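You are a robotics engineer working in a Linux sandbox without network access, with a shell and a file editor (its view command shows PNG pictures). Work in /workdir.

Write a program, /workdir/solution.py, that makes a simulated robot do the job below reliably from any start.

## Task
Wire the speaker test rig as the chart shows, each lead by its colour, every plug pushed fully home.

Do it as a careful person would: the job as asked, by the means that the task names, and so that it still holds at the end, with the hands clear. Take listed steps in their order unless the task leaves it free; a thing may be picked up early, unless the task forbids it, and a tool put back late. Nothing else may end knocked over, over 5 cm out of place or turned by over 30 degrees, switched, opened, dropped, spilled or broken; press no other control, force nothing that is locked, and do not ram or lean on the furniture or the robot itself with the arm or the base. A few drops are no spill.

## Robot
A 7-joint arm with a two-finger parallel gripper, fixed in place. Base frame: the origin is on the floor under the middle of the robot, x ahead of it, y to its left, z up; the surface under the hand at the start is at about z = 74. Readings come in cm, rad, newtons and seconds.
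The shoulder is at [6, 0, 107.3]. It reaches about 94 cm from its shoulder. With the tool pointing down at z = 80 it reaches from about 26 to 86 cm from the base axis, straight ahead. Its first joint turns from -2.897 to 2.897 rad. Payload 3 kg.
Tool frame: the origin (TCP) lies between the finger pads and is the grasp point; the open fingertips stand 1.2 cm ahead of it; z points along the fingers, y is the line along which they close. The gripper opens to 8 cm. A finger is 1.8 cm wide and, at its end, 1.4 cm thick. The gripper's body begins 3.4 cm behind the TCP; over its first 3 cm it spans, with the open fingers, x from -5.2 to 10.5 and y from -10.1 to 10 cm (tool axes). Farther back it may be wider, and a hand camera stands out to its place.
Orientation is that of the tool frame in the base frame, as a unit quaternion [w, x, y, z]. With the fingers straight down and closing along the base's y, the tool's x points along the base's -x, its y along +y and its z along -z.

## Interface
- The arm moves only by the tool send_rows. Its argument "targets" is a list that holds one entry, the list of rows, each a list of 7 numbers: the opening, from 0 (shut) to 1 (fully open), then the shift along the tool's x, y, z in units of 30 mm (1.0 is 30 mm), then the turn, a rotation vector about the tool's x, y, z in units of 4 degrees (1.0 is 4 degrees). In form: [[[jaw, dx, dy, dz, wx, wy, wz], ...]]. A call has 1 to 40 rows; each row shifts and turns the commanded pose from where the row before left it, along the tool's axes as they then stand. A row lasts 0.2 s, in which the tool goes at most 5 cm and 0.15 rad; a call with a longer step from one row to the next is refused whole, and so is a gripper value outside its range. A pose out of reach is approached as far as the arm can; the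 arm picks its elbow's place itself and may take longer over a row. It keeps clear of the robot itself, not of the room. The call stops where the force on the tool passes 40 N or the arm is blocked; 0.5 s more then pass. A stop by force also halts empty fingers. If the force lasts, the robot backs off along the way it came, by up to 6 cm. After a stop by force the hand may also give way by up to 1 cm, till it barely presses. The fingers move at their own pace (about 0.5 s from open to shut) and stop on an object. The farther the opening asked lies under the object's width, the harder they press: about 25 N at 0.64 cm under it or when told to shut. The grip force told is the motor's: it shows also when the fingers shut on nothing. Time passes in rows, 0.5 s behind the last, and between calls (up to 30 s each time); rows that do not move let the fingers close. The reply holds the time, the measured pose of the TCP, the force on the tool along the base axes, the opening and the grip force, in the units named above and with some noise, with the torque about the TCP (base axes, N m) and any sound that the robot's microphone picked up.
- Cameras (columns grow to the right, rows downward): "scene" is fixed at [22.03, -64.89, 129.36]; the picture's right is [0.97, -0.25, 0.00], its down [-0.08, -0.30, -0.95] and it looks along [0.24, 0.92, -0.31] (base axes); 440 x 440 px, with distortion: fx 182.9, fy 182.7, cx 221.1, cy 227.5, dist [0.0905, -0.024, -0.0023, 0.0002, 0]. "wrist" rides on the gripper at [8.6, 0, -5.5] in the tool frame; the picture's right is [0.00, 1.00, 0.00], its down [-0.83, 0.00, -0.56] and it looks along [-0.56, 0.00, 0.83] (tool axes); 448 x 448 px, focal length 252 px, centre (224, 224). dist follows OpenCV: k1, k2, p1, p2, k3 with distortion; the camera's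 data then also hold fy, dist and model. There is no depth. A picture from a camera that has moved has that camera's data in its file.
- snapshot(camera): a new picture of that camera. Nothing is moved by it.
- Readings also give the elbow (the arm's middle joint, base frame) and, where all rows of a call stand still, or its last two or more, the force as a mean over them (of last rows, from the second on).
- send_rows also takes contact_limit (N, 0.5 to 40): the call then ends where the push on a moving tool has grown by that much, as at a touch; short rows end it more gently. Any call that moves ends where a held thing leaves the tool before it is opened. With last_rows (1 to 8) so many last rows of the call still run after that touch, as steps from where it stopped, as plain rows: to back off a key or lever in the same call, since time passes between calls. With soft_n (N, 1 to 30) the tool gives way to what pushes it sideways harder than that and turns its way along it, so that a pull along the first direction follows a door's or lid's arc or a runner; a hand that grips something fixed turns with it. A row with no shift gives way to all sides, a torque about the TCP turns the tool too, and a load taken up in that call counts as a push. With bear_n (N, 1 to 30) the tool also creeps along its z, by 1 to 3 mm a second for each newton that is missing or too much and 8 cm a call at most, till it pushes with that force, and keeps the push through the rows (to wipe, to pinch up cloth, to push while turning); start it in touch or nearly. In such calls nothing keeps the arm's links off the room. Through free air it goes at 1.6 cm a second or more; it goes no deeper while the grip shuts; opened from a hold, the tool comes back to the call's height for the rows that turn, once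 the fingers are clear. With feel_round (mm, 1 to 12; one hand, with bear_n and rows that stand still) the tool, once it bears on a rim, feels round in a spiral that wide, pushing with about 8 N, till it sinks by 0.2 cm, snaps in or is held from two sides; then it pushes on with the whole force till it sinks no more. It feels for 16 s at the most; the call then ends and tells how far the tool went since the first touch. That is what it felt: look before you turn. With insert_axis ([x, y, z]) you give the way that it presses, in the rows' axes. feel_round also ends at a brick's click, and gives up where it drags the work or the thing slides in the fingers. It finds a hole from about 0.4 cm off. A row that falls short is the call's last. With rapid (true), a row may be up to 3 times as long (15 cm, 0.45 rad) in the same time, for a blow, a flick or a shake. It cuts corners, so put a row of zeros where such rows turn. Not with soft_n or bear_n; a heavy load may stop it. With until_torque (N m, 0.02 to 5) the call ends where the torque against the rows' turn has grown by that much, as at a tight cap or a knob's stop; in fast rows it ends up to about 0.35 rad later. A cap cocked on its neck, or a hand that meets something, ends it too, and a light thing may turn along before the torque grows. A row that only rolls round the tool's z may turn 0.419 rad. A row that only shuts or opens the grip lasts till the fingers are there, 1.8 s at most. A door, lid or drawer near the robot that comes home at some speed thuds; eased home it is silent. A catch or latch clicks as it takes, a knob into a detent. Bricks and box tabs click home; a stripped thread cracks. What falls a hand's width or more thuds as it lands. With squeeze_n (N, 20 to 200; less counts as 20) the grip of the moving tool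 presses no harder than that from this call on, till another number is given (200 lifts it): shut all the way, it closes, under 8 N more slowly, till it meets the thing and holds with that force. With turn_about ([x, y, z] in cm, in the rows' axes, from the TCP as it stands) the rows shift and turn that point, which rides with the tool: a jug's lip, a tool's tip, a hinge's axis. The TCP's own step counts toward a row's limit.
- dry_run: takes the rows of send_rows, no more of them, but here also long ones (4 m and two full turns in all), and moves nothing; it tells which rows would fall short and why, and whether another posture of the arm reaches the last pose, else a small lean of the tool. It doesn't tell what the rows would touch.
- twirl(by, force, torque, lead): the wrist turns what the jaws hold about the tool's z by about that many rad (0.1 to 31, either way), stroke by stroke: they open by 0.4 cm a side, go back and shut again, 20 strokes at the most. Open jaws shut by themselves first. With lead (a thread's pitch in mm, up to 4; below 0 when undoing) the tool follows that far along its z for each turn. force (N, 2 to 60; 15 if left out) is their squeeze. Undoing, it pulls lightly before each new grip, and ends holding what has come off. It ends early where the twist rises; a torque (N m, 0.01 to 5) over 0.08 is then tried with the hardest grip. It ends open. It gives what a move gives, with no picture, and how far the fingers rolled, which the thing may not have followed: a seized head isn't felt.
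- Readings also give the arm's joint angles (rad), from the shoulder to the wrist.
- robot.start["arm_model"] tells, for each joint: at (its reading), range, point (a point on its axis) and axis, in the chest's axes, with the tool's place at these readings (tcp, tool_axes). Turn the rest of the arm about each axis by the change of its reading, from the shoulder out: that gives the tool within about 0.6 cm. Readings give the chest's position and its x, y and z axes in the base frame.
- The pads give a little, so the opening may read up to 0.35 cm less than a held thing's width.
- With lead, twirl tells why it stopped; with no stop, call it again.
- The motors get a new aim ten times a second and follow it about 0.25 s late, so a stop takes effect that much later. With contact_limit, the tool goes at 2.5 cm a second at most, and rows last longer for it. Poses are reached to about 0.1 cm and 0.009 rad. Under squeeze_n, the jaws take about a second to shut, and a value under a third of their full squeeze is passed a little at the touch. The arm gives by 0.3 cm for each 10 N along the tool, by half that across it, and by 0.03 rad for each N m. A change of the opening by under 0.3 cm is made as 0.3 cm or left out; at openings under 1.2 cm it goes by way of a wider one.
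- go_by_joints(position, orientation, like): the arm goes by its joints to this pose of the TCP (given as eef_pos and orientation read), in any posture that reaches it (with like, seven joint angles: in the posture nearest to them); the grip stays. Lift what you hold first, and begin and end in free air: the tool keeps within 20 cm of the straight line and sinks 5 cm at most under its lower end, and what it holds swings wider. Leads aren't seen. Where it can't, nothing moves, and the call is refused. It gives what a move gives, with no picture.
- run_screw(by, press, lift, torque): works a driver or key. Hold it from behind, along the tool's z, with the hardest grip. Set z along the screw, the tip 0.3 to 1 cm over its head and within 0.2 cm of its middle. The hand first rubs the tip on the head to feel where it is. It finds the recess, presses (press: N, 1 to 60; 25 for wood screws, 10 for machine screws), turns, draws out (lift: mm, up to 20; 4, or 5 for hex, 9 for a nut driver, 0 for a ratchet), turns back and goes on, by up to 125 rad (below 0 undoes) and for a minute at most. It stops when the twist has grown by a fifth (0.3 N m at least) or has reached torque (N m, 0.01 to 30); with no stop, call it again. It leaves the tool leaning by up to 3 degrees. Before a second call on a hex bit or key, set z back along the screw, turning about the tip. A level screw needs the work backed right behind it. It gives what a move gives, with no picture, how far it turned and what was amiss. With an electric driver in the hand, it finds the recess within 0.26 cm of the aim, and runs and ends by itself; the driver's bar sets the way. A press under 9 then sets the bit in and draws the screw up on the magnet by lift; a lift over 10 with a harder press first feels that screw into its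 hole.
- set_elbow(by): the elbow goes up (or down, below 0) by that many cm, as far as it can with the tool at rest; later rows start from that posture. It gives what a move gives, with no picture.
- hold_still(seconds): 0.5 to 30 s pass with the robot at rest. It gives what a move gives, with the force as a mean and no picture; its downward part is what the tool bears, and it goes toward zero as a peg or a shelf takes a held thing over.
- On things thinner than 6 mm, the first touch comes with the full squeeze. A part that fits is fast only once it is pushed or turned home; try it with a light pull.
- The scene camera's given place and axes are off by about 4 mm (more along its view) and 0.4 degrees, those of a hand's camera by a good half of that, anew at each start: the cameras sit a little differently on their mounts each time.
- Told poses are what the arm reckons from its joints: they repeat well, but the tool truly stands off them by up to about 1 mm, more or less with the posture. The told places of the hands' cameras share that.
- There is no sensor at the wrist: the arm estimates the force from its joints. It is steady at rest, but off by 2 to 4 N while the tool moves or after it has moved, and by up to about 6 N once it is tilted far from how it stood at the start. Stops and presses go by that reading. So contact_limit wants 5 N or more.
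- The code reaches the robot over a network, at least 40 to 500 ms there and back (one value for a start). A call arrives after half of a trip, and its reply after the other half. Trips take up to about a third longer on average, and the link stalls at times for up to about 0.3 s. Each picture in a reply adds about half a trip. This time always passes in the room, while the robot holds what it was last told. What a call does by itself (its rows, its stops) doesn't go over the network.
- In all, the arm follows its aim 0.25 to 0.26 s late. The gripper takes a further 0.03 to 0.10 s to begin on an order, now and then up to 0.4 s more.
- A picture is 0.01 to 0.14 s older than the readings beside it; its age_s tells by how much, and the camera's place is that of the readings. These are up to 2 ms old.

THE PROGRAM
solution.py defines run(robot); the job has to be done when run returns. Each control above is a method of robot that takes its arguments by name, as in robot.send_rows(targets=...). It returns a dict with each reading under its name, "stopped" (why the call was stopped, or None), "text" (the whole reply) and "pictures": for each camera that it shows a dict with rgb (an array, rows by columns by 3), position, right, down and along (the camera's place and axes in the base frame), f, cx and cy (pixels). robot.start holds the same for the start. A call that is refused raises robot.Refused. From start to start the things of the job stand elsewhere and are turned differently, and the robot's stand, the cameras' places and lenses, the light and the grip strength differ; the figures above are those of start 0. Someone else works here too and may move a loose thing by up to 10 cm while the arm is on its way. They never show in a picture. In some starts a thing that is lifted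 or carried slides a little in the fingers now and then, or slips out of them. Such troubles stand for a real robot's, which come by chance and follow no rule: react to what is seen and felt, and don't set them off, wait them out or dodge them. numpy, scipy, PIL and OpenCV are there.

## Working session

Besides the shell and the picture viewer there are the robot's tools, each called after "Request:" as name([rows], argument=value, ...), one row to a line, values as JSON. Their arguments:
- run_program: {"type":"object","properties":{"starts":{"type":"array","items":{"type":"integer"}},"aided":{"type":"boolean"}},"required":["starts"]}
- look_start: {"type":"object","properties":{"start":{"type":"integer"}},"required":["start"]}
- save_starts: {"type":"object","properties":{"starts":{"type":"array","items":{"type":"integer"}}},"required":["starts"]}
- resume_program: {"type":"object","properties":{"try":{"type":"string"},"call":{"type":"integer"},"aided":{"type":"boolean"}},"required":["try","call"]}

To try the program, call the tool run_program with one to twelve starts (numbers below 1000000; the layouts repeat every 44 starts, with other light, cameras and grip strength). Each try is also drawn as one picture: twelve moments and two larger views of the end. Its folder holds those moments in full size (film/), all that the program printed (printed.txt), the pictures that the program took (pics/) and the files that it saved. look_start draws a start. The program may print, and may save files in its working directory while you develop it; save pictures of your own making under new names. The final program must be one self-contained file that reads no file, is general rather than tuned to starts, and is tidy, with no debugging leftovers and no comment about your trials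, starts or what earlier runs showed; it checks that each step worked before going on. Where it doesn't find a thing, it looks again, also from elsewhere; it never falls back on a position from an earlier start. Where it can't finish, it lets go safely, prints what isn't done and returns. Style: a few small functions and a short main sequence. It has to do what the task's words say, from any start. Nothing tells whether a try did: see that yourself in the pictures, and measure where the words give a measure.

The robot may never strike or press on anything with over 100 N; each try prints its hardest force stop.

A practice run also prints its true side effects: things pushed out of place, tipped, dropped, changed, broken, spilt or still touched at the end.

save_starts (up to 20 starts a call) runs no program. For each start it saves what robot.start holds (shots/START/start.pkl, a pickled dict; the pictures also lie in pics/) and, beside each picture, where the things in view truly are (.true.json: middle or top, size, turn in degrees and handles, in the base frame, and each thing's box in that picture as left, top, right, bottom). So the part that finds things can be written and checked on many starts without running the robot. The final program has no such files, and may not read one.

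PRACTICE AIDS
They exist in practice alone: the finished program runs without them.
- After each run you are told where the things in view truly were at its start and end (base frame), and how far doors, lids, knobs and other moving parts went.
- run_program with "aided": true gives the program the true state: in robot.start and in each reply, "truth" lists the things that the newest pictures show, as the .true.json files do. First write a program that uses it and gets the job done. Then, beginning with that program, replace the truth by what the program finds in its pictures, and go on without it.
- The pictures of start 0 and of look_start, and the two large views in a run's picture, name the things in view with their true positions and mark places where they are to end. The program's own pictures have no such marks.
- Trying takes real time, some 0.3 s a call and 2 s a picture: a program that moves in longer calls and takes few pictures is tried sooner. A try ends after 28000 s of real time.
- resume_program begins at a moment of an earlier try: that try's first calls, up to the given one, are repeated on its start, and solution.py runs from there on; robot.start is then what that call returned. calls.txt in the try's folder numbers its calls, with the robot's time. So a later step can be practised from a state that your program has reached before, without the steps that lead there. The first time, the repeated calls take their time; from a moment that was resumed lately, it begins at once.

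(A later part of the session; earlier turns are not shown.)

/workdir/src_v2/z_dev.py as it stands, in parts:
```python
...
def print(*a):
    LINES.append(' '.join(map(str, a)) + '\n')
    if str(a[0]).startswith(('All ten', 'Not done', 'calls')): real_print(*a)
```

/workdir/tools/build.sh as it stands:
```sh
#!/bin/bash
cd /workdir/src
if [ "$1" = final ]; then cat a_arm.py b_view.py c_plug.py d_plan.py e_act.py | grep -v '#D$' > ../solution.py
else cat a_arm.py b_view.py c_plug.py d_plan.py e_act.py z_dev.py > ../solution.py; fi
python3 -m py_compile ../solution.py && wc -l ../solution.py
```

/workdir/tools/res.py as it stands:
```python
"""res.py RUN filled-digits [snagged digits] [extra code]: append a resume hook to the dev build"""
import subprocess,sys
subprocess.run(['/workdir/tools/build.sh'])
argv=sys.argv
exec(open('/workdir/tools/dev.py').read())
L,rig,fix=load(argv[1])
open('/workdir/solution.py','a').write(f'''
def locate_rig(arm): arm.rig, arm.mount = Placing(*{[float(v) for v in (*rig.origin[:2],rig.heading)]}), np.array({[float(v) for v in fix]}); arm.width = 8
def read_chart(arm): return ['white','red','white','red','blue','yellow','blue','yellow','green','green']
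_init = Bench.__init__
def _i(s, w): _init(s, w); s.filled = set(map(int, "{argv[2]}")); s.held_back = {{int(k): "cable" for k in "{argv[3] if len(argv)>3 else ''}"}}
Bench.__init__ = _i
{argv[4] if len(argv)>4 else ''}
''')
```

```bash
cd /workdir && ls; ls runs 2>/dev/null | tail -40; cat tools/dev.py; cat tools/pr.sh; cat tools/show.py; cat tools/seq.py; cat tools/sum.py; tail -8 solution.py
```

```text
__pycache__
pics
runs
shots
solution.py
src
src_v1
src_v2
start0
tools
v
015_start11
015_start12
015_start13
015_start14
015_start15
015_start19
015_start21
015_start22
015_start24
015_start3
015_start9
016_start11
017_start11
018_start11
019_start18
019_start20
019_start23
019_start25
019_start27
019_start28
019_start29
019_start30
019_start32
019_start4
019_start6
019_start8
020_start29
021_start33
021_start34
021_start35
021_start37
021_start38
021_start39
021_start40
021_start41
021_start42
021_start43
021_start45
021_start61
022_start42
import sys,time,os,glob; sys.path.insert(0,'/workdir/tools')
exec(open('/workdir/solution.py').read())
from mont import mont
def load(run):
    L=pickle.load(open(glob.glob(f'/workdir/runs/{run}/log.pkl')[0],'rb')); e=[e for e in L if e['tag']=='rig'][0]
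    return L,Placing(*e['rig']),e['fix']
def rot_of(r):
    w,x,y,z=r['orientation']; return Rotation.from_quat([x,y,z,w]).as_matrix()
BGR={'white':(255,255,255),'red':(0,0,255),'blue':(255,80,0),'yellow':(0,230,255),'green':(0,200,0)}
def truths(e,rig):
    out=[]
    for t in e['truth'] or []:
        if 'plug' in t['name']:
            c=t['name'].split()[0]; h=wrap(t['yaw']+90-rig.heading); m=rig.from_base(t['centre'])
            out.append((c,m+frame(h)[:,0]*(t['size'][2]/2-(1.4 if c=='green' else 3)-1.6),h,t['tilt']))
    return out
def upright(e): return e['pic']['rgb'][::-1,::-1,::-1].copy()
#!/bin/bash
# compact printed log
sed -e 's/np\.float64(\([^)]*\))/\1/g; s/np\.\(True\|False\)_/\1/g; s/array(//g; s/stopped in row [0-9]*: //; s/; the commanded.*//; s/it sank and bears again, or is held from two sides/sank/; s/the force on the tool changed by as much as was asked/contact/; s/  */ /g' /workdir/runs/$1/log.txt
"""show.py run idx... : for a plan entry idx (as printed) show the look before, the top-down plan and the following pictures"""
import os
if os.path.exists("/workdir/v/a.png"): os.remove("/workdir/v/a.png")
exec(open('/workdir/tools/dev.py').read())
L,rig,fix=load(sys.argv[1]); ims=[];lab=[]
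for a in sys.argv[2:]:
    if a[0]=='p': k=int(a[1:]); ims.append(upright(L[k])); lab.append(f"{k} {L[k]['tag']} c{L[k]['call']}"); continue
    k=int(a)-1; e=L[k]; assert e['tag']=='plan',e['tag']
    plug=Plug(*e['plug']); top=np.full((448,448,3),40,np.uint8); S=16
    px=lambda p:(int(224-(p[1]-plug.pose[1])*S),int(180-(p[0]-plug.pose[0])*S))
    cv2.line(top,(0,px([0,0])[1]),(448,px([0,0])[1]),(200,200,200),1)
    for s in range(10): cv2.putText(top,str(s),px([0.3,SOCKET_Y[s]+0.3]),0,0.5,(200,200,200))
    for p in e['obstacles']: cv2.circle(top,px(p),2,cv2.applyColorMap(np.uint8([[np.clip((p[2]-73.5)/5.5*255,0,255)]]),cv2.COLORMAP_JET)[0,0].tolist(),-1)
    F=frame(plug.pose[3]); poly=lambda P,c: cv2.polylines(top,[np.array([px(p) for p in P])],True,c,1)
    poly(np.array([(-1.6,-.7,0),(1.6,-.7,0),(1.6,0,0),(4.6,0,0),(1.6,0,0),(1.6,.7,0),(-1.6,.7,0)])@F.T+plug.pose[:3],BGR[plug.colour])
    for p,h in e['stretch']: cv2.circle(top,px(p),3,(255,0,255),1)
    if e['grip']:
        g=Grip(*e["grip"]); G=frame(g.heading); cv2.circle(top,px(g.place+g.side*G[:,1]),4,(255,255,255),1)
        for s in(-1,1): poly(np.array([(x,s*y,0) for x,y in((-.9,g.width/2),(.9,g.width/2),(.9,g.width/2+1.4),(-.9,g.width/2+1.4))])@G.T+g.place,(255,255,255))
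    ims+=[upright(L[k-1]),top]; lab+=[f'{k-1} before',f"plan {a} {plug.colour} {e['socket']} c{e['call']}"]
    for j in (k+1,k+2): ims.append(upright(L[j]) if 'pic' in L[j] else top*0); lab.append(f"{j} {L[j]['tag']}")
cv2.imwrite('/workdir/v/a.png',mont(ims,4,0.85,lab))
"""seq.py run from to [tag]: montage of pictures"""
import os
if os.path.exists("/workdir/v/a.png"): os.remove("/workdir/v/a.png")
exec(open('/workdir/tools/dev.py').read())
L,rig,fix=load(sys.argv[1]); a,b=int(sys.argv[2]),int(sys.argv[3]); tag=sys.argv[4] if len(sys.argv)>4 else ''
ks=[k for k in range(a,min(b+1,len(L))) if 'pic' in L[k] and tag in L[k]['tag']]
cv2.imwrite('/workdir/v/a.png',mont([upright(L[k]) for k in ks],5,0.68,[f"{k} {L[k]['tag']} c{L[k]['call']}" for k in ks]))
"""summary of runs: only the unusual lines"""
import sys,glob,re
for d in sorted(glob.glob(f'/workdir/runs/{sys.argv[1]}*')):
    try: T=open(d+'/log.txt').read()
    except Exception: print(d,'no log'); continue
    T=re.sub(r'np\.float64\(([^)]*)\)',r'\1',T); T=re.sub(r'stopped in row \d+: ','',T); T=T.replace('the force on the tool changed by as much as was asked','contact'); T=re.sub(r'; the commanded.*','',T); T=re.sub(' +',' ',T)
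    T=T.replace('it sank and bears again, or is held from two sides','sank')
    head,*blocks=re.split(r'(?m)^== ',T)
    print('#',d.split('/')[-1],head.count('lookout'),head.strip()[-8:],'| order',''.join(b.split()[2] for b in blocks))
    for b in blocks:
        L=b.strip().split('\n'); fin=[l for l in L if re.match(r' gap .* 2$',l)]; L=[l for l in L if l not in fin]
        cost=re.search(r'cost ([\d.]+)',L[0])
        odd=not cost or float(cost.group(1))>0.9 or any(w in b for w in('NOT PL','stop in','STOP','short in','hooked','refused')) or sum(l.startswith(' gap') for l in L)!=1 or sum(l.startswith(' feel') for l in L)!=1
        if odd: print('  ',' |'.join(re.sub(r"guess \[.*\]|share|dy .*|force 2\d|, 'plug_in_loose_ends'|, last adv.*|'move', |'creep', |, 'work_on'|, 'plug_in_loose_ends'|None",'',l) for l in L if not l.startswith((' truth','All ten','calls',' hole',' above',' depth')))[:330])
        if fin: print('   final',' '.join(l.split()[3]+('' if float(l.split()[5])>0.55 else '(%s)'%l.split()[5]) for l in fin), [l for l in L if l.startswith(('All','Not','calls'))])
_init = Bench.__init__
def _i(s, w): _init(s, w); s.filled = set(map(int, "0123467")); s.held_back = {int(k): "cable" for k in "5"}
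Bench.__init__ = _i
MOST_TRIES=4
def wire_up(arm, bench):
    bench.filled |= {8, 9}
    plug_in_loose_ends(arm, bench)
    raise Stuck(sorted(bench.filled))
```

```bash
cd /workdir && bash tools/pr.sh 021_start45 | grep -n -A14 "yellow 5" | head -90 | cut -c1-200; sed -n 370,380p runs/021_start45/calls.txt | cut -c1-140
```

```text
84:== 69 yellow 5 [ -7.9 -15.3 74.7 7.1 -1.2 0.5] cost 1.62 at [-8.3 -2.9 1.5] head 66 tilt 8 w 2.2 side 0.0 SHIFT
85- above [ 0.07 0.11 -0.01 -2.8 -0.68 -0.23] 0.74
86- short 0.04
87- opening 0.29 force 26
88- put down at [-19.3 -25.2 76.3]
89- NOT PLUGGED
90:== 73 yellow 5 [-12.1 -16.5 74.9 39.7 -2.3 -7.5] cost 1.44 at [-4.9 -0.1 0.9] head 45 tilt 8 w 2.2 side 0.0 SHIFT
91- above [-0.03 0.08 -0.01 -0.09 -0.79 3.01] 0.65
92- short 0.10
93- opening 0.29 force 26
94- put down at [-19.9 -23.6 75.7]
95- [368] stop in ['move', 'creep', 'put_down', 'shift']: contact
96- NOT PLUGGED
97:== 77 yellow 5 [-13.3 -17. 75. 46.7 -5.7 -7.6] cost 1.41 at [-7.9 0.2 0.8] head 46 tilt 8 w 2.2 side 0.0 SHIFT
98- above [ 0.19 0.33 0. 1.82 -0.09 1.17] 0.39
99- short 0.13
100- opening 0.29 force 26
101- [391] stop in ['move', 'creep', 'lift_out', 'work_on']: contact
102- [393] stop in ['move', 'creep', 'lift_out', 'work_on']: contact
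103- [396] stop in ['move', 'creep', 'lift_out', 'work_on']: contact
104- NOT PLUGGED
105:== 84 yellow 5 [-13.6 -16.3 74.8 54.6 -2.8 -5.1] cost 1.51 at [-6.1 0.3 1.5] head 46 tilt 8 w 2.2 side 0.0 SHIFT
106- above [-0. 0.06 -0.01 -0.99 -0.98 0.87] 0.85
107- short 0.09
108- opening 0.32 force 26
109- put down at [-20.1 -23. 76.3]
110- [417] stop in ['move', 'creep', 'put_down', 'shift']: contact
111- NOT PLUGGED
112:== 88 yellow 5 [-14. -16.3 74.8 60.1 -3.9 -6.8] cost 1.59 at [-8.9 1.4 1. ] head 52 tilt 8 w 2.2 side -1.0 SHIFT
113- above [ 0.14 0.52 0. 1.25 -0.08 0.31] 0.24
114- short 0.11
115- opening 0.26 force 26
116- [440] stop in ['move', 'creep', 'lift_out', 'work_on']: contact
117- [445] stop in ['move', 'creep', 'lift_out', 'work_on']: contact
118- NOT PLUGGED
119:== 95 yellow 5 [-14.1 -16.4 74.8 62.7 -4. -5.9] cost 1.50 at [-4.9 0.1 1. ] head 59 tilt 8 w 2.2 side 0.0 SHIFT
120- above [ 0.01 0.05 -0.02 -0.86 -0.67 1.6 ] 0.77
121- short 0.02
122- opening 0.26 force 26
123- put down at [-19.9 -23.3 75.8]
124- [467] stop in ['move', 'creep', 'put_down', 'shift']: contact
125- NOT PLUGGED
126-== 99 green 8 [ -7.8 -56.4 74.6 36.1 -0.1 -4.3] cost 0.00 at [-0.5 -0. 1. ] head 36 tilt 15 w 3.0 side 0.0 fit
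127- above [ 0.08 0.12 -0.01 -0.36 -0.73 3.64] 0.83
128- short 0.07
129- opening 1.33 force 26
130- held [ 0.5 -0.01 -1.19 -0.08 -12.66 0.02] 0.74 guess [ 0.2 -0. -1.16 0. -15. 0. ] front -13.2
131- hole [ 0. -0.01 -0.01]
132- feel [ 1.02 0.03 -0. ] sank
133- push 26.6, past home 0.13
--
146:== 111 yellow 5 [-13.8 -16.2 74.8 65. -1. -7.5] cost 1.52 at [-7.9 1.6 1.4] head 38 tilt 8 w 2.2 side 0.0 SHIFT
147- above [ 0.03 0.07 -0.01 -1.26 -1.46 1.55] 0.65
148- short 0.10
149- opening 0.29 force 26
150- [560] stop in ['move', 'creep', 'lift_out', 'work_on']: contact
151- [562] stop in ['move', 'creep', 'lift_out', 'work_on']: contact
152- [565] stop in ['move', 'creep', 'lift_out', 'work_on']: contact
153- NOT PLUGGED
154:== 118 yellow 5 [-14.3 -16.1 74.9 73.2 -1.3 -7.2] cost 1.59 at [-5.1 0.2 1. ] head 65 tilt 8 w 2.2 side 0.0 SHIFT
155- above [-0.02 -0.1 -0.02 -1.78 -0.79 1.59] 0.76
156- short 0.04
157- opening 0.32 force 26
158- put down at [-20.1 -22.9 75.8]
159- [587] stop in ['move', 'creep', 'put_down', 'shift']: contact
160- NOT PLUGGED
161:== 122 yellow 5 [-14.2 -16.6 74.7 70.3 -0.2 -4.3] cost 1.50 at [-8. 2.9 1.1] head 28 tilt 8 w 2.2 side -1.0 SHIFT
162- above [ 0.22 0.52 0. -0.43 -1.44 -1.32] 0.58
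163- short 0.09
164- opening 0.32 force 26
165- [610] stop in ['move', 'creep', 'lift_out', 'work_on']: contact
166- [615] stop in ['move', 'creep', 'lift_out', 'work_on']: contact
167- NOT PLUGGED
168:== 129 yellow 5 [-14.4 -16.1 74.8 74.5 0.3 -7.6] cost 1.52 at [-5.1 0.3 0.6] head 64 tilt 8 w 2.2 side 0.0 SHIFT
169- above [ 0.01 0.04 -0.02 -0.94 -1.47 1.4 ] 0.77
170- short 0.08
171- opening 0.32 force 26
172- put down at [-20.1 -22.8 75.4]
173- [637] stop in ['move', 'creep', 'put_down', 'shift']: contact
174- NOT PLUGGED
175:== 133 yellow 5 [-13.9 -16.3 74.7 69.9 0.3 -7.2] cost 1.46 at [-6.6 1.2 1.3] head 42 tilt 8 w 2.2 side 0.0 SHIFT
176- above [ 0.04 0.14 -0.01 -0.97 -1.43 -0.02] 0.83
177- short 0.14
178- opening 0.29 force 26
179- [660] stop in ['move', 'creep', 'lift_out', 'work_on']: contact
180- [662] stop in ['move', 'creep', 'lift_out', 'work_on']: contact
181- [665] stop in ['move', 'creep', 'lift_out', 'work_on']: contact
182- NOT PLUGGED
183:== 140 yellow 5 [-14.3 -15.8 74.9 86.5 -2.1 -6.8] cost 1.66 at [-4.8 0.2 0.9] head 68 tilt 8 w 2.2 side 0.0 SHIFT
184- above [-0. -0.04 -0.01 -2.14 -1.68 0.74] 0.78
370 618.2 s send_rows
371 620.4 s send_rows
372 622.5 s send_rows
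373 631.1 s send_rows
374 632.6 s send_rows
375 634.1 s send_rows
376 635.6 s go_by_joints
377 635.8 s snapshot
378 637.4 s go_by_joints
379 637.6 s snapshot
380 638.0 s dry_run
```

Request:
resume_program(try="021_start45", call=376)

```text
start 45: the program ran to its end; ended at 839 s after 116 calls; force stops 0; side effects: none; picture: runs/023_start45/film.png
truly, at the start (base frame, cm): white lead middle [44.7, 14.7, 74.3]; white plug middle [51.9, 25.4, 74.7], turned -50.0 degrees; white plug middle [56.4, 20.0, 74.7], turned -50.0 degrees; red lead middle [40.4, 24.8, 74.3]; red plug middle [41.6, 37.6, 74.7], turned -21.0 degrees; red plug middle [48.1, 35.1, 74.7], turned -21.0 degrees; blue lead middle [58.6, 3.7, 74.3]; blue plug middle [66.6, 13.7, 74.7], turned -54.0 degrees; blue plug middle [70.7, 8.0, 74.7], turned -54.0 degrees; yellow lead middle [49.1, 12.1, 74.4]; yellow plug middle [55.3, 23.5, 74.7], turned -45.0 degrees; yellow plug middle [60.2, 18.5, 74.7], turned -45.0 degrees; green lead middle [76.8, -7.7, 74.3]; green plug middle [75.3, 4.3, 74.7], turned -10.0 degrees; green plug middle [82.2, 3.1, 74.7], turned -10.0 degrees
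truly, at the end (base frame, cm): white lead middle [40.6, 34.6, 76.8]; white plug middle [50.3, 39.0, 78.5], turned -45.0 degrees; red lead middle [40.4, 32.8, 76.3]; red plug middle [53.5, 35.9, 78.5], turned -45.0 degrees; blue lead middle [56.1, 16.8, 76.3]; blue plug middle [58.5, 30.9, 78.5], turned -45.0 degrees; blue plug middle [68.0, 21.4, 78.5], turned -45.0 degrees; yellow lead middle [57.6, 15.4, 76.2]; yellow plug middle [61.7, 27.7, 78.5], turned -45.0 degrees; yellow plug middle [71.6, 17.8, 78.5], turned -45.0 degrees; green lead middle [76.8, -7.7, 74.3]
truly, parts that move: door lever turns from 0 (shut) to 40 (open) degrees: -0 at the start, -0 to -0 on the way, -0 at the end
Not done: [0, 1, 2, 3, 4, 5, 6, 7, 8, 9]
calls 116 pictures 17 time 839.2
```

```bash
cd /workdir && bash tools/pr.sh 023_start45 | cut -c1-200
```

```text
== 7 yellow 5 [-13.2 -17. 74.8 47.5 -3.9 -6.9] cost 6.87 at [-2. -0.2 1.5] head 63 tilt 15 w 2.8 side 0.0 BODY
 above [ 0.01 0.19 -0.01 -0.55 -1.27 3.21] 0.61
 short 0.05
 opening 1.30 force 26
 put down at [-17. -24.2 76.3]
 [27] stop in ['move', 'creep', 'put_down', 'shift']: contact
 NOT PLUGGED
== 11 yellow 5 [-11.6 -16.3 74.9 25.9 -3.5 -6.7] cost 1.44 at [-4.9 -0.3 0.8] head 37 tilt 8 w 2.2 side 0.0 CABLE
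 above [ 0.02 0.07 -0.01 0.55 -0.2 4.76] 0.63
 short 0.10
 opening 0.26 force 26
 put down at [-17.9 -22.6 75.6]
 [48] stop in ['move', 'creep', 'put_down', 'shift']: contact
 NOT PLUGGED
== 15 yellow 5 [-14.6 -15.8 74.9 56.4 -0.7 -6.6] cost 5.34 at [-2. -0. 1.4] head 56 tilt 15 w 2.3 side 0.0 BODY
 above [-0.14 -0.19 -0.02 -1.07 -0.69 -1.23] 0.66
 short 0.11
 opening 1.33 force 26
 put down at [-17. -22.8 76.2]
 NOT PLUGGED
== 19 yellow 5 [-14.7 -22.9 75. -9.1 -4.9 -1.9] cost 0.13 at [-0.2 -0. 0.9] head -9 tilt 15 w 3.0 side 0.0 fit
 above [ 0. 0.01 -0.04 -0.69 -1.35 -1.59] 0.78
 short 0.10
 opening 1.33 force 26
 lift at [ 0. -0.]
 held [ 0.19 -0.03 -1.24 -0.11 -22.29 0.29] 0.8 guess [ -0.06 -0. -1.05 0. -15. 0. ] front -22.3
 hole [ 0. -0.02 0. ]
 feel [ 2. -0.02 0.07] sank
 push 26.8, past home 0.18
 gap 5 yellow 0.05 share 0.74 dy -0.01 pitch -0 roll 3 1
Not done: [0, 1, 2, 3, 4, 5, 6, 7, 8, 9]
calls 116 pictures 17 time 839.2
```

View /workdir/runs/023_start45/film.png

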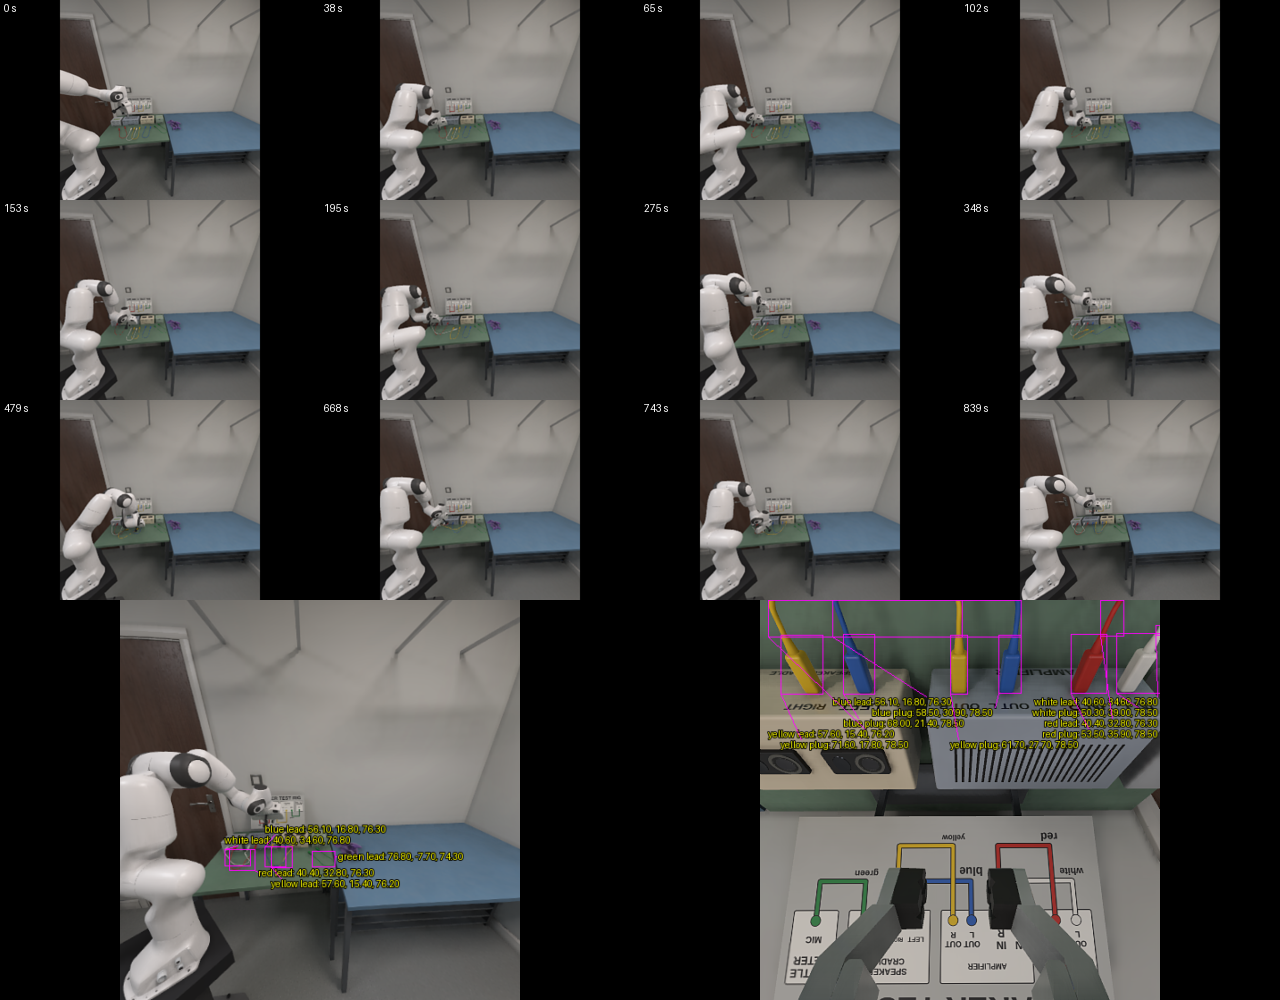

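```bash
cd /workdir && grep go_by runs/021_start45/calls.txt | awk '{printf "%s ",$1}'; echo;  grep go_by runs/015_start11/calls.txt | awk '{printf "%s ",$1}'; echo; grep go_by runs/021_start42/calls.txt | awk '{printf "%s ",$1}'; python3 tools/show.py 023_start45 7 11 15 19
```

```text
1 16 18 20 22 24 59 61 95 97 132 134 168 170 172 174 176 211 213 215 217 251 253 274 276 295 297 331 333 354 356 376 378 403 405 425 427 453 455 475 477 510 512 545 547 573 575 595 597 623 625 645 647 672 674 690 692 694 696 698 700 702 704 708 710 712 714 716 718 720 722 726 728 730 732 734 736 738 740 744 746 748 750 752 754 756 758 
5 20 22 24 26 28 62 64 98 100 135 137 171 173 207 209 236 238 258 260 280 282 302 304 324 326 362 364 398 400 434 436 470 472 492 494 514 516 536 538 558 560 562 564 566 568 570 572 576 578 580 582 584 586 588 590 594 596 598 600 602 604 606 608 612 614 616 618 620 622 624 626 
1 16 18 20 22 24 58 60 94 96 117 119 139 141 177 179 214 216 250 252 288 290 292 294 329 331 363 365 423 425 427 429 431 465 467 501 503 542 544 546 548 550 552 554 556 558 571 573 575 577 579 581 583 585 587 600 602 604 606 608 610 612 614 616 633 635 637 639 641 643 645 647 
```

View /workdir/v/a.png

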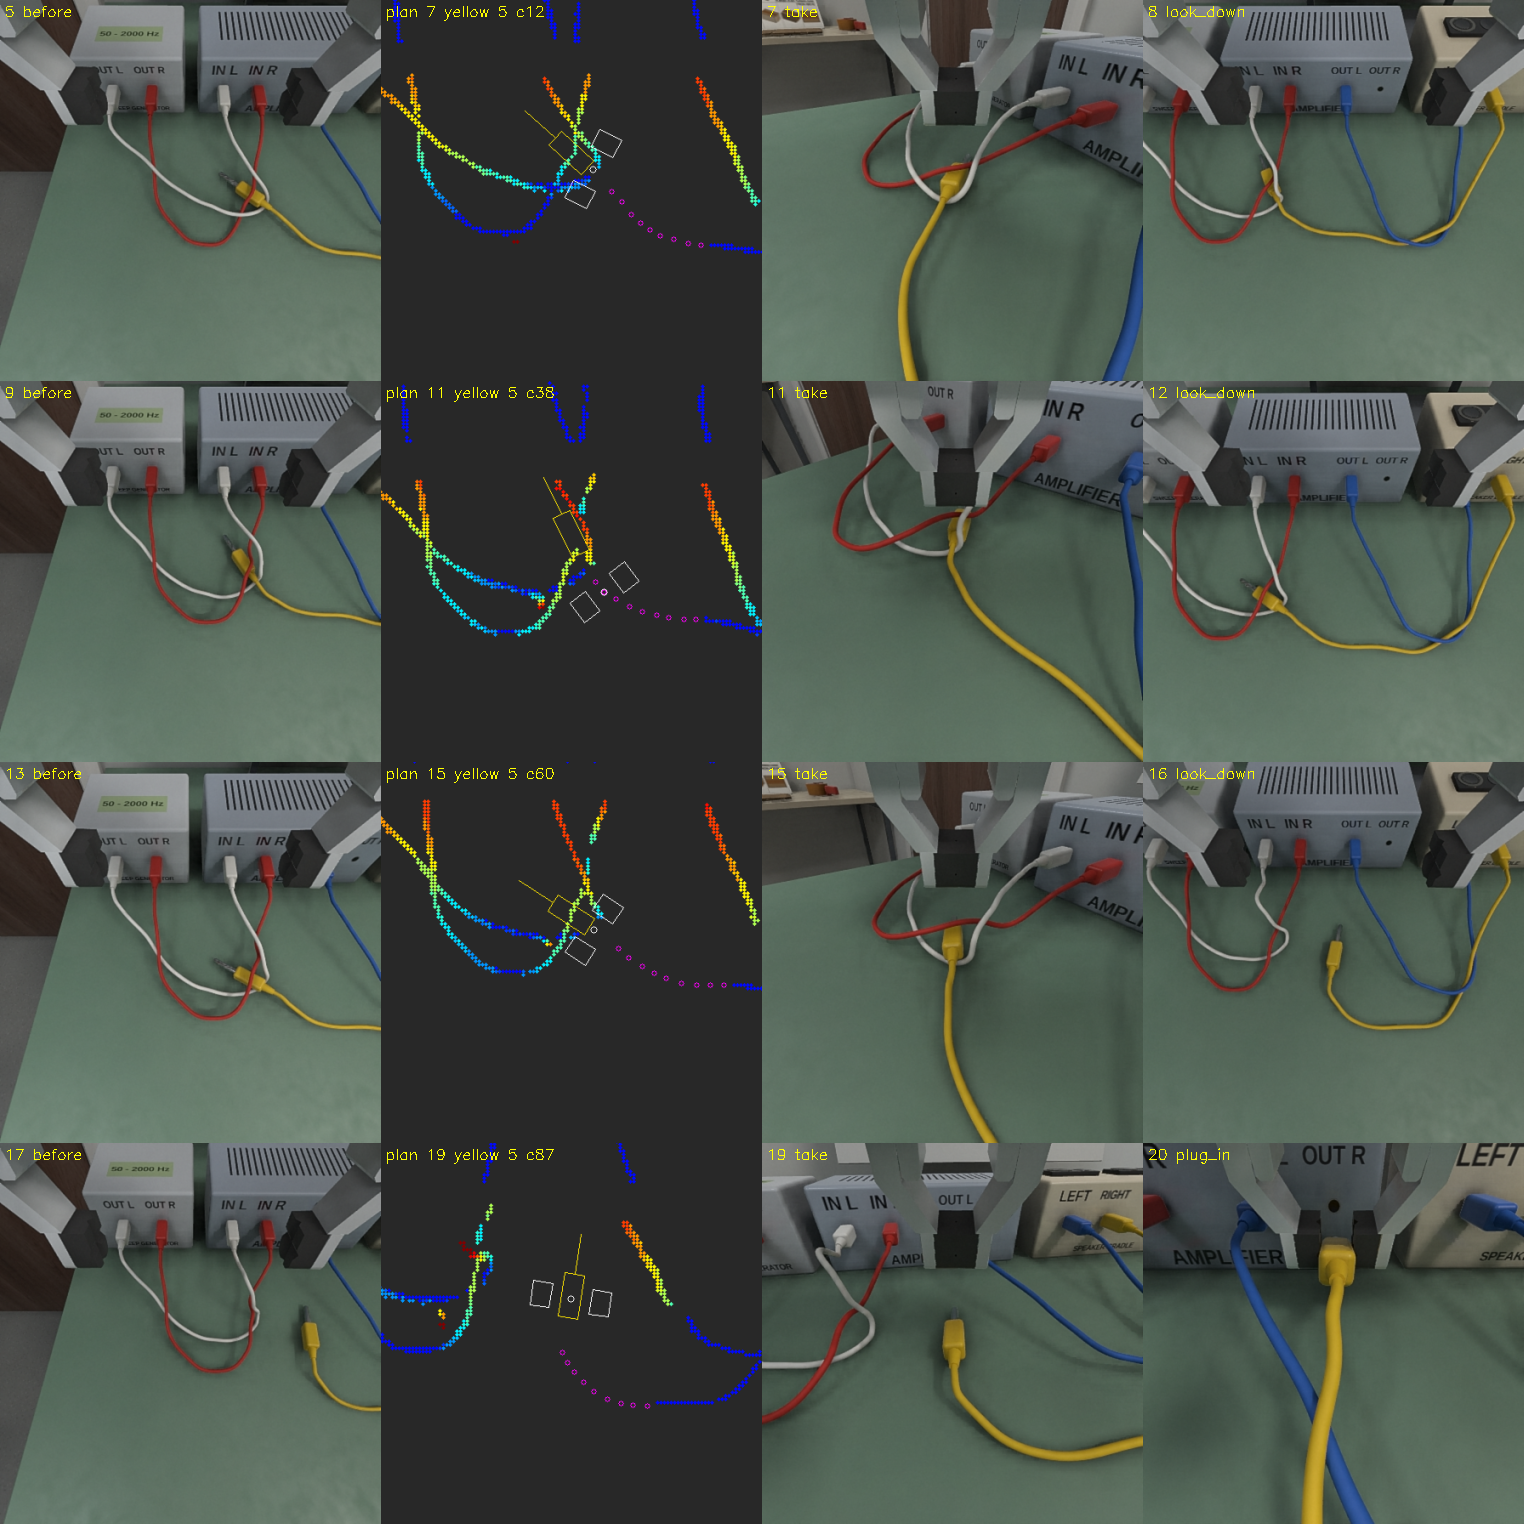

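```bash
cd /workdir && python3 tools/res.py 021_start45 0123467 "" "MOST_TRIES=8
def wire_up(arm, bench):
    bench.filled |= {8, 9}
    plug_in_loose_ends(arm, bench)
    raise Stuck(sorted(bench.filled))"
```

```text
1147 ../solution.py
```

Request:
resume_program(try="021_start45", call=331)

```text
start 45: the program ran to its end; ended at 755 s after 112 calls; force stops 0; side effects: none; picture: runs/024_start45/film.png
truly, at the start (base frame, cm): white lead middle [44.7, 14.7, 74.3]; white plug middle [51.9, 25.4, 74.7], turned -50.0 degrees; white plug middle [56.4, 20.0, 74.7], turned -50.0 degrees; red lead middle [40.4, 24.8, 74.3]; red plug middle [41.6, 37.6, 74.7], turned -21.0 degrees; red plug middle [48.1, 35.1, 74.7], turned -21.0 degrees; blue lead middle [58.6, 3.7, 74.3]; blue plug middle [66.6, 13.7, 74.7], turned -54.0 degrees; blue plug middle [70.7, 8.0, 74.7], turned -54.0 degrees; yellow lead middle [49.1, 12.1, 74.4]; yellow plug middle [55.3, 23.5, 74.7], turned -45.0 degrees; yellow plug middle [60.2, 18.5, 74.7], turned -45.0 degrees; green lead middle [76.8, -7.7, 74.3]; green plug middle [75.3, 4.3, 74.7], turned -10.0 degrees; green plug middle [82.2, 3.1, 74.7], turned -10.0 degrees
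truly, at the end (base frame, cm): white lead middle [43.8, 34.2, 77.2]; white plug middle [50.4, 39.0, 78.5], turned -44.0 degrees; red lead middle [44.9, 31.8, 76.4]; red plug middle [53.5, 35.9, 78.5], turned -45.0 degrees; blue lead middle [55.1, 17.5, 76.1]; blue plug middle [58.5, 30.9, 78.5], turned -45.0 degrees; blue plug middle [68.0, 21.4, 78.5], turned -45.0 degrees; yellow lead middle [57.3, 20.2, 76.6]; yellow plug middle [61.7, 27.7, 78.5], turned -45.0 degrees; yellow plug middle [71.5, 17.8, 78.5], turned -46.0 degrees; green lead middle [76.8, -7.7, 74.3]
truly, parts that move: door lever turns from 0 (shut) to 40 (open) degrees: -0 at the start, -0 to -0 on the way, -0 at the end
Not done: [0, 1, 2, 3, 4, 5, 6, 7, 8, 9]
calls 112 pictures 17 time 755.0
```

```bash
cd /workdir && bash tools/pr.sh 024_start45 | cut -c1-200; python3 tools/res.py 015_start11 0123746 "" "MOST_TRIES=8
def wire_up(arm, bench):
    bench.filled |= {8, 9}
    plug_in_loose_ends(arm, bench)
    raise Stuck(sorted(bench.filled))"; bash tools/pr.sh 015_start11 | grep "^==" | cut -c1-150
```

```text
== 7 yellow 5 [ -7.9 -15.3 74.8 8.2 -0.5 -0.6] cost 1.62 at [-8.3 -3. 1.1] head 71 tilt 8 w 2.2 side 0.0 CABLE
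 above [ 0.05 0.04 -0.01 -1.71 -0.19 -1.69] 0.74
 short 0.05
 opening 0.32 force 26
 put down at [-19.3 -25.3 75.9]
 NOT PLUGGED
== 11 yellow 5 [-12.5 -16.1 75.1 53.7 0.9 -7.7] cost 1.44 at [-5.1 0.1 1. ] head 51 tilt 8 w 2.2 side 0.0 CABLE
 above [-0.05 -0.1 -0.03 0.26 -2.72 -0.88] 0.71
 short 0.10
 opening 0.29 force 26
 put down at [-18.1 -23. 75.8]
 [44] stop in ['move', 'creep', 'put_down', 'shift']: contact
 NOT PLUGGED
== 15 yellow 5 [-13. -16.3 74.8 57.9 -4.1 -7.5] cost 3.67 at [ 0.6 -0.2 1.3] head 73 tilt 15 w 2.8 side 1.0 BODY
 above [ 0.01 0.04 -0.01 1.61 -0.57 5.77] 0.51
 short 0.11
 opening 1.30 force 26
 put down at [-17.4 -22.5 76.1]
 [72] stop in ['move', 'creep', 'put_down', 'shift']: contact
 NOT PLUGGED
== 19 yellow 5 [-16.8 -22.3 74.9 1.9 -4.4 6.3] cost 0.83 at [-1.3 -0. 1.5] head 17 tilt 20 w 3.5 side 0.0 fit
 above [ 0.01 0.04 -0.02 1.06 -0.37 6.75] 0.83
 short 0.03
 opening 1.33 force 26
 lift at [-1. -2.]
 held [ 1.26 -0. -2.23 -0.12 -24.71 0.04] 0.78 guess [ 0.64 -0. -1.85 0. -20. 0. ] front -24.7
 hole [ 0. -0. -0.03]
 feel [2.19 0.03 0.01] sank
 push 25.2, past home 0.36
 gap 5 yellow 0.14 share 0.75 dy -0.09 pitch 0 roll -6 1
Not done: [0, 1, 2, 3, 4, 5, 6, 7, 8, 9]
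calls 112 pictures 17 time 755.0
1147 ../solution.py
== 16 red 3 [ -4.6 -10.2 74.7 19. 1.6 0.5] cost 0.00 at [-0.5 0. 0.9] head 19 tilt 15 w 3.0 side 0.0 fit
== 22 red 1 [-6.9 -3.7 74.8 19.6 0.5 1.6] cost 0.00 at [-0.5 0. 0.9] head 20 tilt 15 w 3.0 side 0.0 fit
== 28 white 0 [ -9.6 -25. 74.8 0.6 0.8 1. ] cost 0.13 at [-0.5 0.2 0.9] head 1 tilt 15 w 2.3 side 0.0 fit
== 34 white 2 [-10.5 -30.9 74.8 -63. 0.5 6.6] cost 0.00 at [-0.5 0. 0.9] head -63 tilt 15 w 3.0 side 0.0 fit
== 40 yellow 7 [-12.5 -34.8 74.7 -35.2 0.5 4. ] cost 0.00 at [-0.5 0. 1. ] head -35 tilt 15 w 3.0 side 0.0 fit
== 46 yellow 5 [-12.5 -15.2 75. -24.7 -5.2 -3.6] cost 5.18 at [-0.9 0. 1. ] head 5 tilt 15 w 4.3 side 0.0 fit
== 50 yellow 5 [-11.2 -20.6 76.1 -15.3 8.8 3.7] cost 3.09 at [-4.5 -0.5 -0.6] head 2 tilt 20 w 2.2 side 0.0 SHIFT
== 54 yellow 5 [-12.2 -18.4 74.7 32.6 -0.5 -9.2] cost 1.47 at [-4. 0.1 1.3] head 29 tilt 8 w 2.2 side -1.0 SHIFT
== 58 yellow 5 [-11.2 -18.9 74.6 36.2 -0.1 -9.3] cost 1.46 at [-5. 0.2 0.7] head 33 tilt 8 w 2.2 side 0.0 SHIFT
== 62 yellow 5 [-13. -17.8 75. 72.3 -0.5 -16.4] cost 1.43 at [-4. 0.3 1.2] head 61 tilt 8 w 2.2 side 0.0 SHIFT
== 66 green 9 [-21.2 -61.4 74.7 1.7 1.6 3.6] cost 0.00 at [-0.5 -0. 0.9] head 2 tilt 15 w 3.0 side 0.0 fit
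== 72 green 8 [-19.3 -52.9 74.6 66.9 1.9 -9.9] cost 0.18 at [-0.5 -0. 1.5] head 67 tilt 15 w 3.0 side 0.0 fit
== 78 blue 4 [-18.1 -41.4 74.7 35. 0.2 -2.8] cost 0.16 at [-0.5 0. 0.9] head 50 tilt 15 w 3.5 side 0.0 fit
== 84 blue 6 [-13.7 -45.9 74.7 -50.9 -0.1 8.8] cost 0.00 at [-0.5 0. 0.9] head -51 tilt 15 w 3.0 side 0.0 fit
== 90 yellow 5 [-11.9 -18.6 75.1 57.5 -4.3 -19.4] cost 1.38 at [-3.9 0.3 1.5] head 46 tilt 8 w 2.2 side 0.0 SHIFT
== 94 yellow 5 [-12.8 -18.4 75.2 47.9 -5.7 -20.3] cost 1.51 at [-4.1 0.3 1.4] head 40 tilt 8 w 2.2 side 2.2 SHIFT
== 98 yellow 5 [-13. -18.1 75.1 54.3 -3.1 -14. ] cost 1.39 at [-3.8 0.3 1.3] head 43 tilt 8 w 2.2 side 0.0 SHIFT
== 102 yellow 5 [-13.1 -17.9 75. 51.7 -3.7 -14. ] cost 1.61 at [-4.8 0.5 0.9] head 39 tilt 8 w 2.2 side -1.0 SHIFT
```

```bash
cd /workdir && python3 tools/res.py 015_start11 01237 "" "MOST_TRIES=8
def wire_up(arm, bench):
    bench.filled |= {8, 9, 4, 6}
    plug_in_loose_ends(arm, bench)
    raise Stuck(sorted(bench.filled))"
```

```text
1147 ../solution.py
```

Request:
resume_program(try="015_start11", call=207)

```text
start 11: the program ran to its end; ended at 519 s after 96 calls; force stops 0; side effects: none; picture: runs/025_start11/film.png
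truly, at the start (base frame, cm): white lead middle [50.0, 24.9, 74.3]; white plug middle [56.1, 36.3, 74.7], turned -45.0 degrees; white plug middle [61.1, 31.4, 74.7], turned -45.0 degrees; red lead middle [40.4, 40.9, 74.3]; red plug middle [42.7, 53.6, 74.7], turned -26.0 degrees; red plug middle [49.0, 50.5, 74.7], turned -26.0 degrees; blue lead middle [62.2, 6.1, 74.3]; blue plug middle [61.2, 19.0, 74.7], turned -11.0 degrees; blue plug middle [68.0, 17.4, 74.7], turned -10.0 degrees; yellow lead middle [50.5, 19.8, 74.4]; yellow plug middle [55.9, 31.5, 74.7], turned -41.0 degrees; yellow plug middle [61.2, 26.9, 74.7], turned -41.0 degrees; green lead middle [62.7, -4.1, 74.3]; green plug middle [68.1, 7.0, 74.7], turned -40.0 degrees; green plug middle [73.1, 1.8, 74.7], turned -44.0 degrees
truly, at the end (base frame, cm): white lead middle [42.2, 45.2, 76.1]; white plug middle [44.0, 59.5, 78.5], turned -45.0 degrees; white plug middle [53.9, 49.6, 78.5], turned -45.0 degrees; red lead middle [43.4, 43.5, 76.4]; red plug middle [47.5, 56.0, 78.5], turned -45.0 degrees; red plug middle [57.1, 46.5, 78.5], turned -45.0 degrees; blue lead middle [62.2, 6.1, 74.3]; blue plug middle [61.2, 19.0, 74.7], turned -11.0 degrees; blue plug middle [68.0, 17.4, 74.7], turned -10.0 degrees; yellow lead middle [61.8, 25.4, 76.3]; yellow plug middle [65.2, 38.3, 78.5], turned -45.0 degrees; yellow plug middle [75.1, 28.4, 78.5], turned -45.0 degrees; green lead middle [62.7, -4.1, 74.3]; green plug middle [68.1, 7.0, 74.7], turned -40.0 degrees; green plug middle [73.1, 1.8, 74.7], turned -44.0 degrees
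Not done: [0, 1, 2, 3, 4, 5, 6, 7, 8, 9]
calls 96 pictures 13 time 518.4
```

Request:
resume_program(try="015_start11", call=280)

```text
start 11: the program ran to its end; ended at 678 s after 111 calls; force stops 0; side effects: none; picture: runs/026_start11/film.png
truly, at the start (base frame, cm): white lead middle [50.0, 24.9, 74.3]; white plug middle [56.1, 36.3, 74.7], turned -45.0 degrees; white plug middle [61.1, 31.4, 74.7], turned -45.0 degrees; red lead middle [40.4, 40.9, 74.3]; red plug middle [42.7, 53.6, 74.7], turned -26.0 degrees; red plug middle [49.0, 50.5, 74.7], turned -26.0 degrees; blue lead middle [62.2, 6.1, 74.3]; blue plug middle [61.2, 19.0, 74.7], turned -11.0 degrees; blue plug middle [68.0, 17.4, 74.7], turned -10.0 degrees; yellow lead middle [50.5, 19.8, 74.4]; yellow plug middle [55.9, 31.5, 74.7], turned -41.0 degrees; yellow plug middle [61.2, 26.9, 74.7], turned -41.0 degrees; green lead middle [62.7, -4.1, 74.3]; green plug middle [68.1, 7.0, 74.7], turned -40.0 degrees; green plug middle [73.1, 1.8, 74.7], turned -44.0 degrees
truly, at the end (base frame, cm): white lead middle [44.6, 44.6, 76.9]; white plug middle [44.0, 59.5, 78.5], turned -44.0 degrees; white plug middle [53.9, 49.6, 78.5], turned -44.0 degrees; red lead middle [45.6, 42.6, 77.2]; red plug middle [47.5, 56.0, 78.5], turned -45.0 degrees; red plug middle [57.0, 46.5, 78.5], turned -45.0 degrees; blue lead middle [62.2, 6.1, 74.3]; blue plug middle [61.2, 19.0, 74.7], turned -11.0 degrees; blue plug middle [68.0, 17.4, 74.7], turned -10.0 degrees; yellow lead middle [61.7, 25.5, 76.3]; yellow plug middle [65.2, 38.3, 78.5], turned -45.0 degrees; yellow plug middle [75.1, 28.4, 78.5], turned -45.0 degrees; green lead middle [62.7, -4.1, 74.3]; green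 plug middle [68.1, 7.0, 74.7], turned -40.0 degrees; green plug middle [73.1, 1.8, 74.7], turned -44.0 degrees
Not done: [0, 1, 2, 3, 4, 5, 6, 7, 8, 9]
calls 111 pictures 17 time 677.8
```

```bash
cd /workdir && bash tools/pr.sh 025_start11 | cut -c1-200; bash tools/pr.sh 026_start11 | cut -c1-200
```

```text
== 7 yellow 5 [-12.5 -15.2 75. -24.8 -4.6 -3.8] cost 1.56 at [-3.3 -4. 1.1] head 81 tilt 8 w 2.2 side 0.0 CABLE
 above [ 0.09 -0.02 -0. -0.17 -0.67 -2.08] 0.61
 short 0.07
 opening 0.28 force 26
 put down at [-14.3 -26.2 75.9]
 NOT PLUGGED
== 11 yellow 5 [-13.1 -16.4 75.3 49.1 3. -6.2] cost 0.71 at [-1.3 0. 1.3] head 29 tilt 20 w 3.7 side 0.0 fit
 above [ 0.02 -0.05 -0.01 -0.69 0.55 -3.37] 0.83
 short 0.06
 opening 1.28 force 26
 lift at [-6. 0.]
 held [ 1.43 -0.1 -2.54 0.03 -13.03 0.05] 0.79 guess [ 0.66 0. -1.71 0. -20. 0. ] front -14.0
 hole [0. 0.02 0.02]
 feel [1.38 0.1 0.17] sank
 push 20.9, past home 0.69
 gap 5 yellow 1.75 share 0.84 dy 0.06 pitch 7 roll 6 1
 push 25.2, past home -0.75
 gap 5 yellow 1.18 share 0.79 dy 0.05 pitch -0 roll 4 1
 push 27.9, past home -0.22
 gap 5 yellow 0.25 share 0.79 dy 0.00 pitch 0 roll 3 1
Not done: [0, 1, 2, 3, 4, 5, 6, 7, 8, 9]
calls 96 pictures 13 time 518.4
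== 7 yellow 5 [-11.2 -18.9 74.6 36.5 0. -13.6] cost 1.41 at [-4.1 0.3 1.1] head 27 tilt 8 w 2.2 side 0.0 CABLE
 above [ 0.1 0.2 -0. 0.57 -0.32 0.78] 0.4
 short 0.09
 opening 0.28 force 26
 put down at [-15.1 -25.7 75.9]
 [22] stop in ['move', 'creep', 'put_down', 'shift']: contact
 NOT PLUGGED
== 11 yellow 5 [-12.1 -18. 74.9 48.2 -4.3 -6.5] cost 7.55 at [-2. 0. 1.6] head 48 tilt 26 w 3.0 side 0.0 BODY
 above [ 0.01 -0.05 -0.01 0.72 -0.24 1. ] 0.44
 short 0.07
 opening 0.28 force 26
 put down at [-14. -25. 76.4]
 [49] stop in ['move', 'creep', 'put_down', 'shift']: contact
 NOT PLUGGED
== 15 yellow 5 [-11.4 -14.5 74.9 55.8 -4.1 -8.1] cost 1.61 at [-7.2 -0.5 0.4] head 78 tilt 8 w 2.2 side 0.0 CABLE
 above [-0.02 -0.3 -0. 1.04 -0.43 1.88] 0.28
 short 0.05
 opening 0.29 force 26
 put down at [-24.2 -22. 75.4]
 NOT PLUGGED
== 19 yellow 5 [-18. -19. 75. 51.5 -1.5 9.1] cost 0.13 at [-0.2 0. 0.9] head 51 tilt 15 w 3.0 side 0.0 fit
 above [ 0.04 -0.03 -0.01 -0.42 -0.14 1.81] 0.8
 short 0.10
 opening 1.33 force 26
 lift at [-0. -1.]
 held [ 0.24 -0.11 -1.47 0. -13.68 0.19] 0.8 guess [ -0.07 0. -1.03 0. -15. 0. ] front -14.2
 hole [0. 0. 0.02]
 feel [ 1.99 -0.01 -0.08] sank
 push 28.4, past home 0.19
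 gap 5 yellow 0.09 share 0.72 dy -0.03 pitch -0 roll -3 1
Not done: [0, 1, 2, 3, 4, 5, 6, 7, 8, 9]
calls 111 pictures 17 time 677.8
```

```bash
cd /workdir && grep -n "squeeze" src_v1/*.py src_v2/*.py | head; grep -h "opening" runs/019_*/log.txt | awk '{print $4}' | sort -n | uniq -c | head -30; echo; grep -h " push" runs/019_*/log.txt | awk '{printf "%s %s\n",$2,$5}' | python3 -c "
import sys,numpy as np
A=np.array([[float(x.strip(',')) for x in l.split()] for l in sys.stdin]); print(len(A),np.percentile(A,[0,5,25,50,75,95,100],axis=0).round(2))"; grep -h " push" runs/021_*/log.txt | awk '{printf "%s %s\n",$2,$5}' | python3 -c "
import sys,numpy as np
A=np.array([[float(x.strip(',')) for x in l.split()] for l in sys.stdin]); print(len(A),np.percentile(A,[0,5,25,50,75,95,100],axis=0).round(2))"; python3 tools/seq.py 025_start11 8 20
```

```text
      3 0
     12 26
     10 27
      1 28
     15 29
     22 30
     11 31
     22 32
     10 37
     10 38
     13 40
      1 41
     10 42

129 [[ 8.8  -2.59]
 [25.54 -0.25]
 [26.4   0.06]
 [27.3   0.15]
 [28.1   0.2 ]
 [29.32  0.28]
 [31.    1.29]]
128 [[ 9.   -0.92]
 [21.04 -0.05]
 [25.5   0.13]
 [26.2   0.18]
 [27.4   0.26]
 [28.3   0.81]
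 [29.5   0.92]]
```

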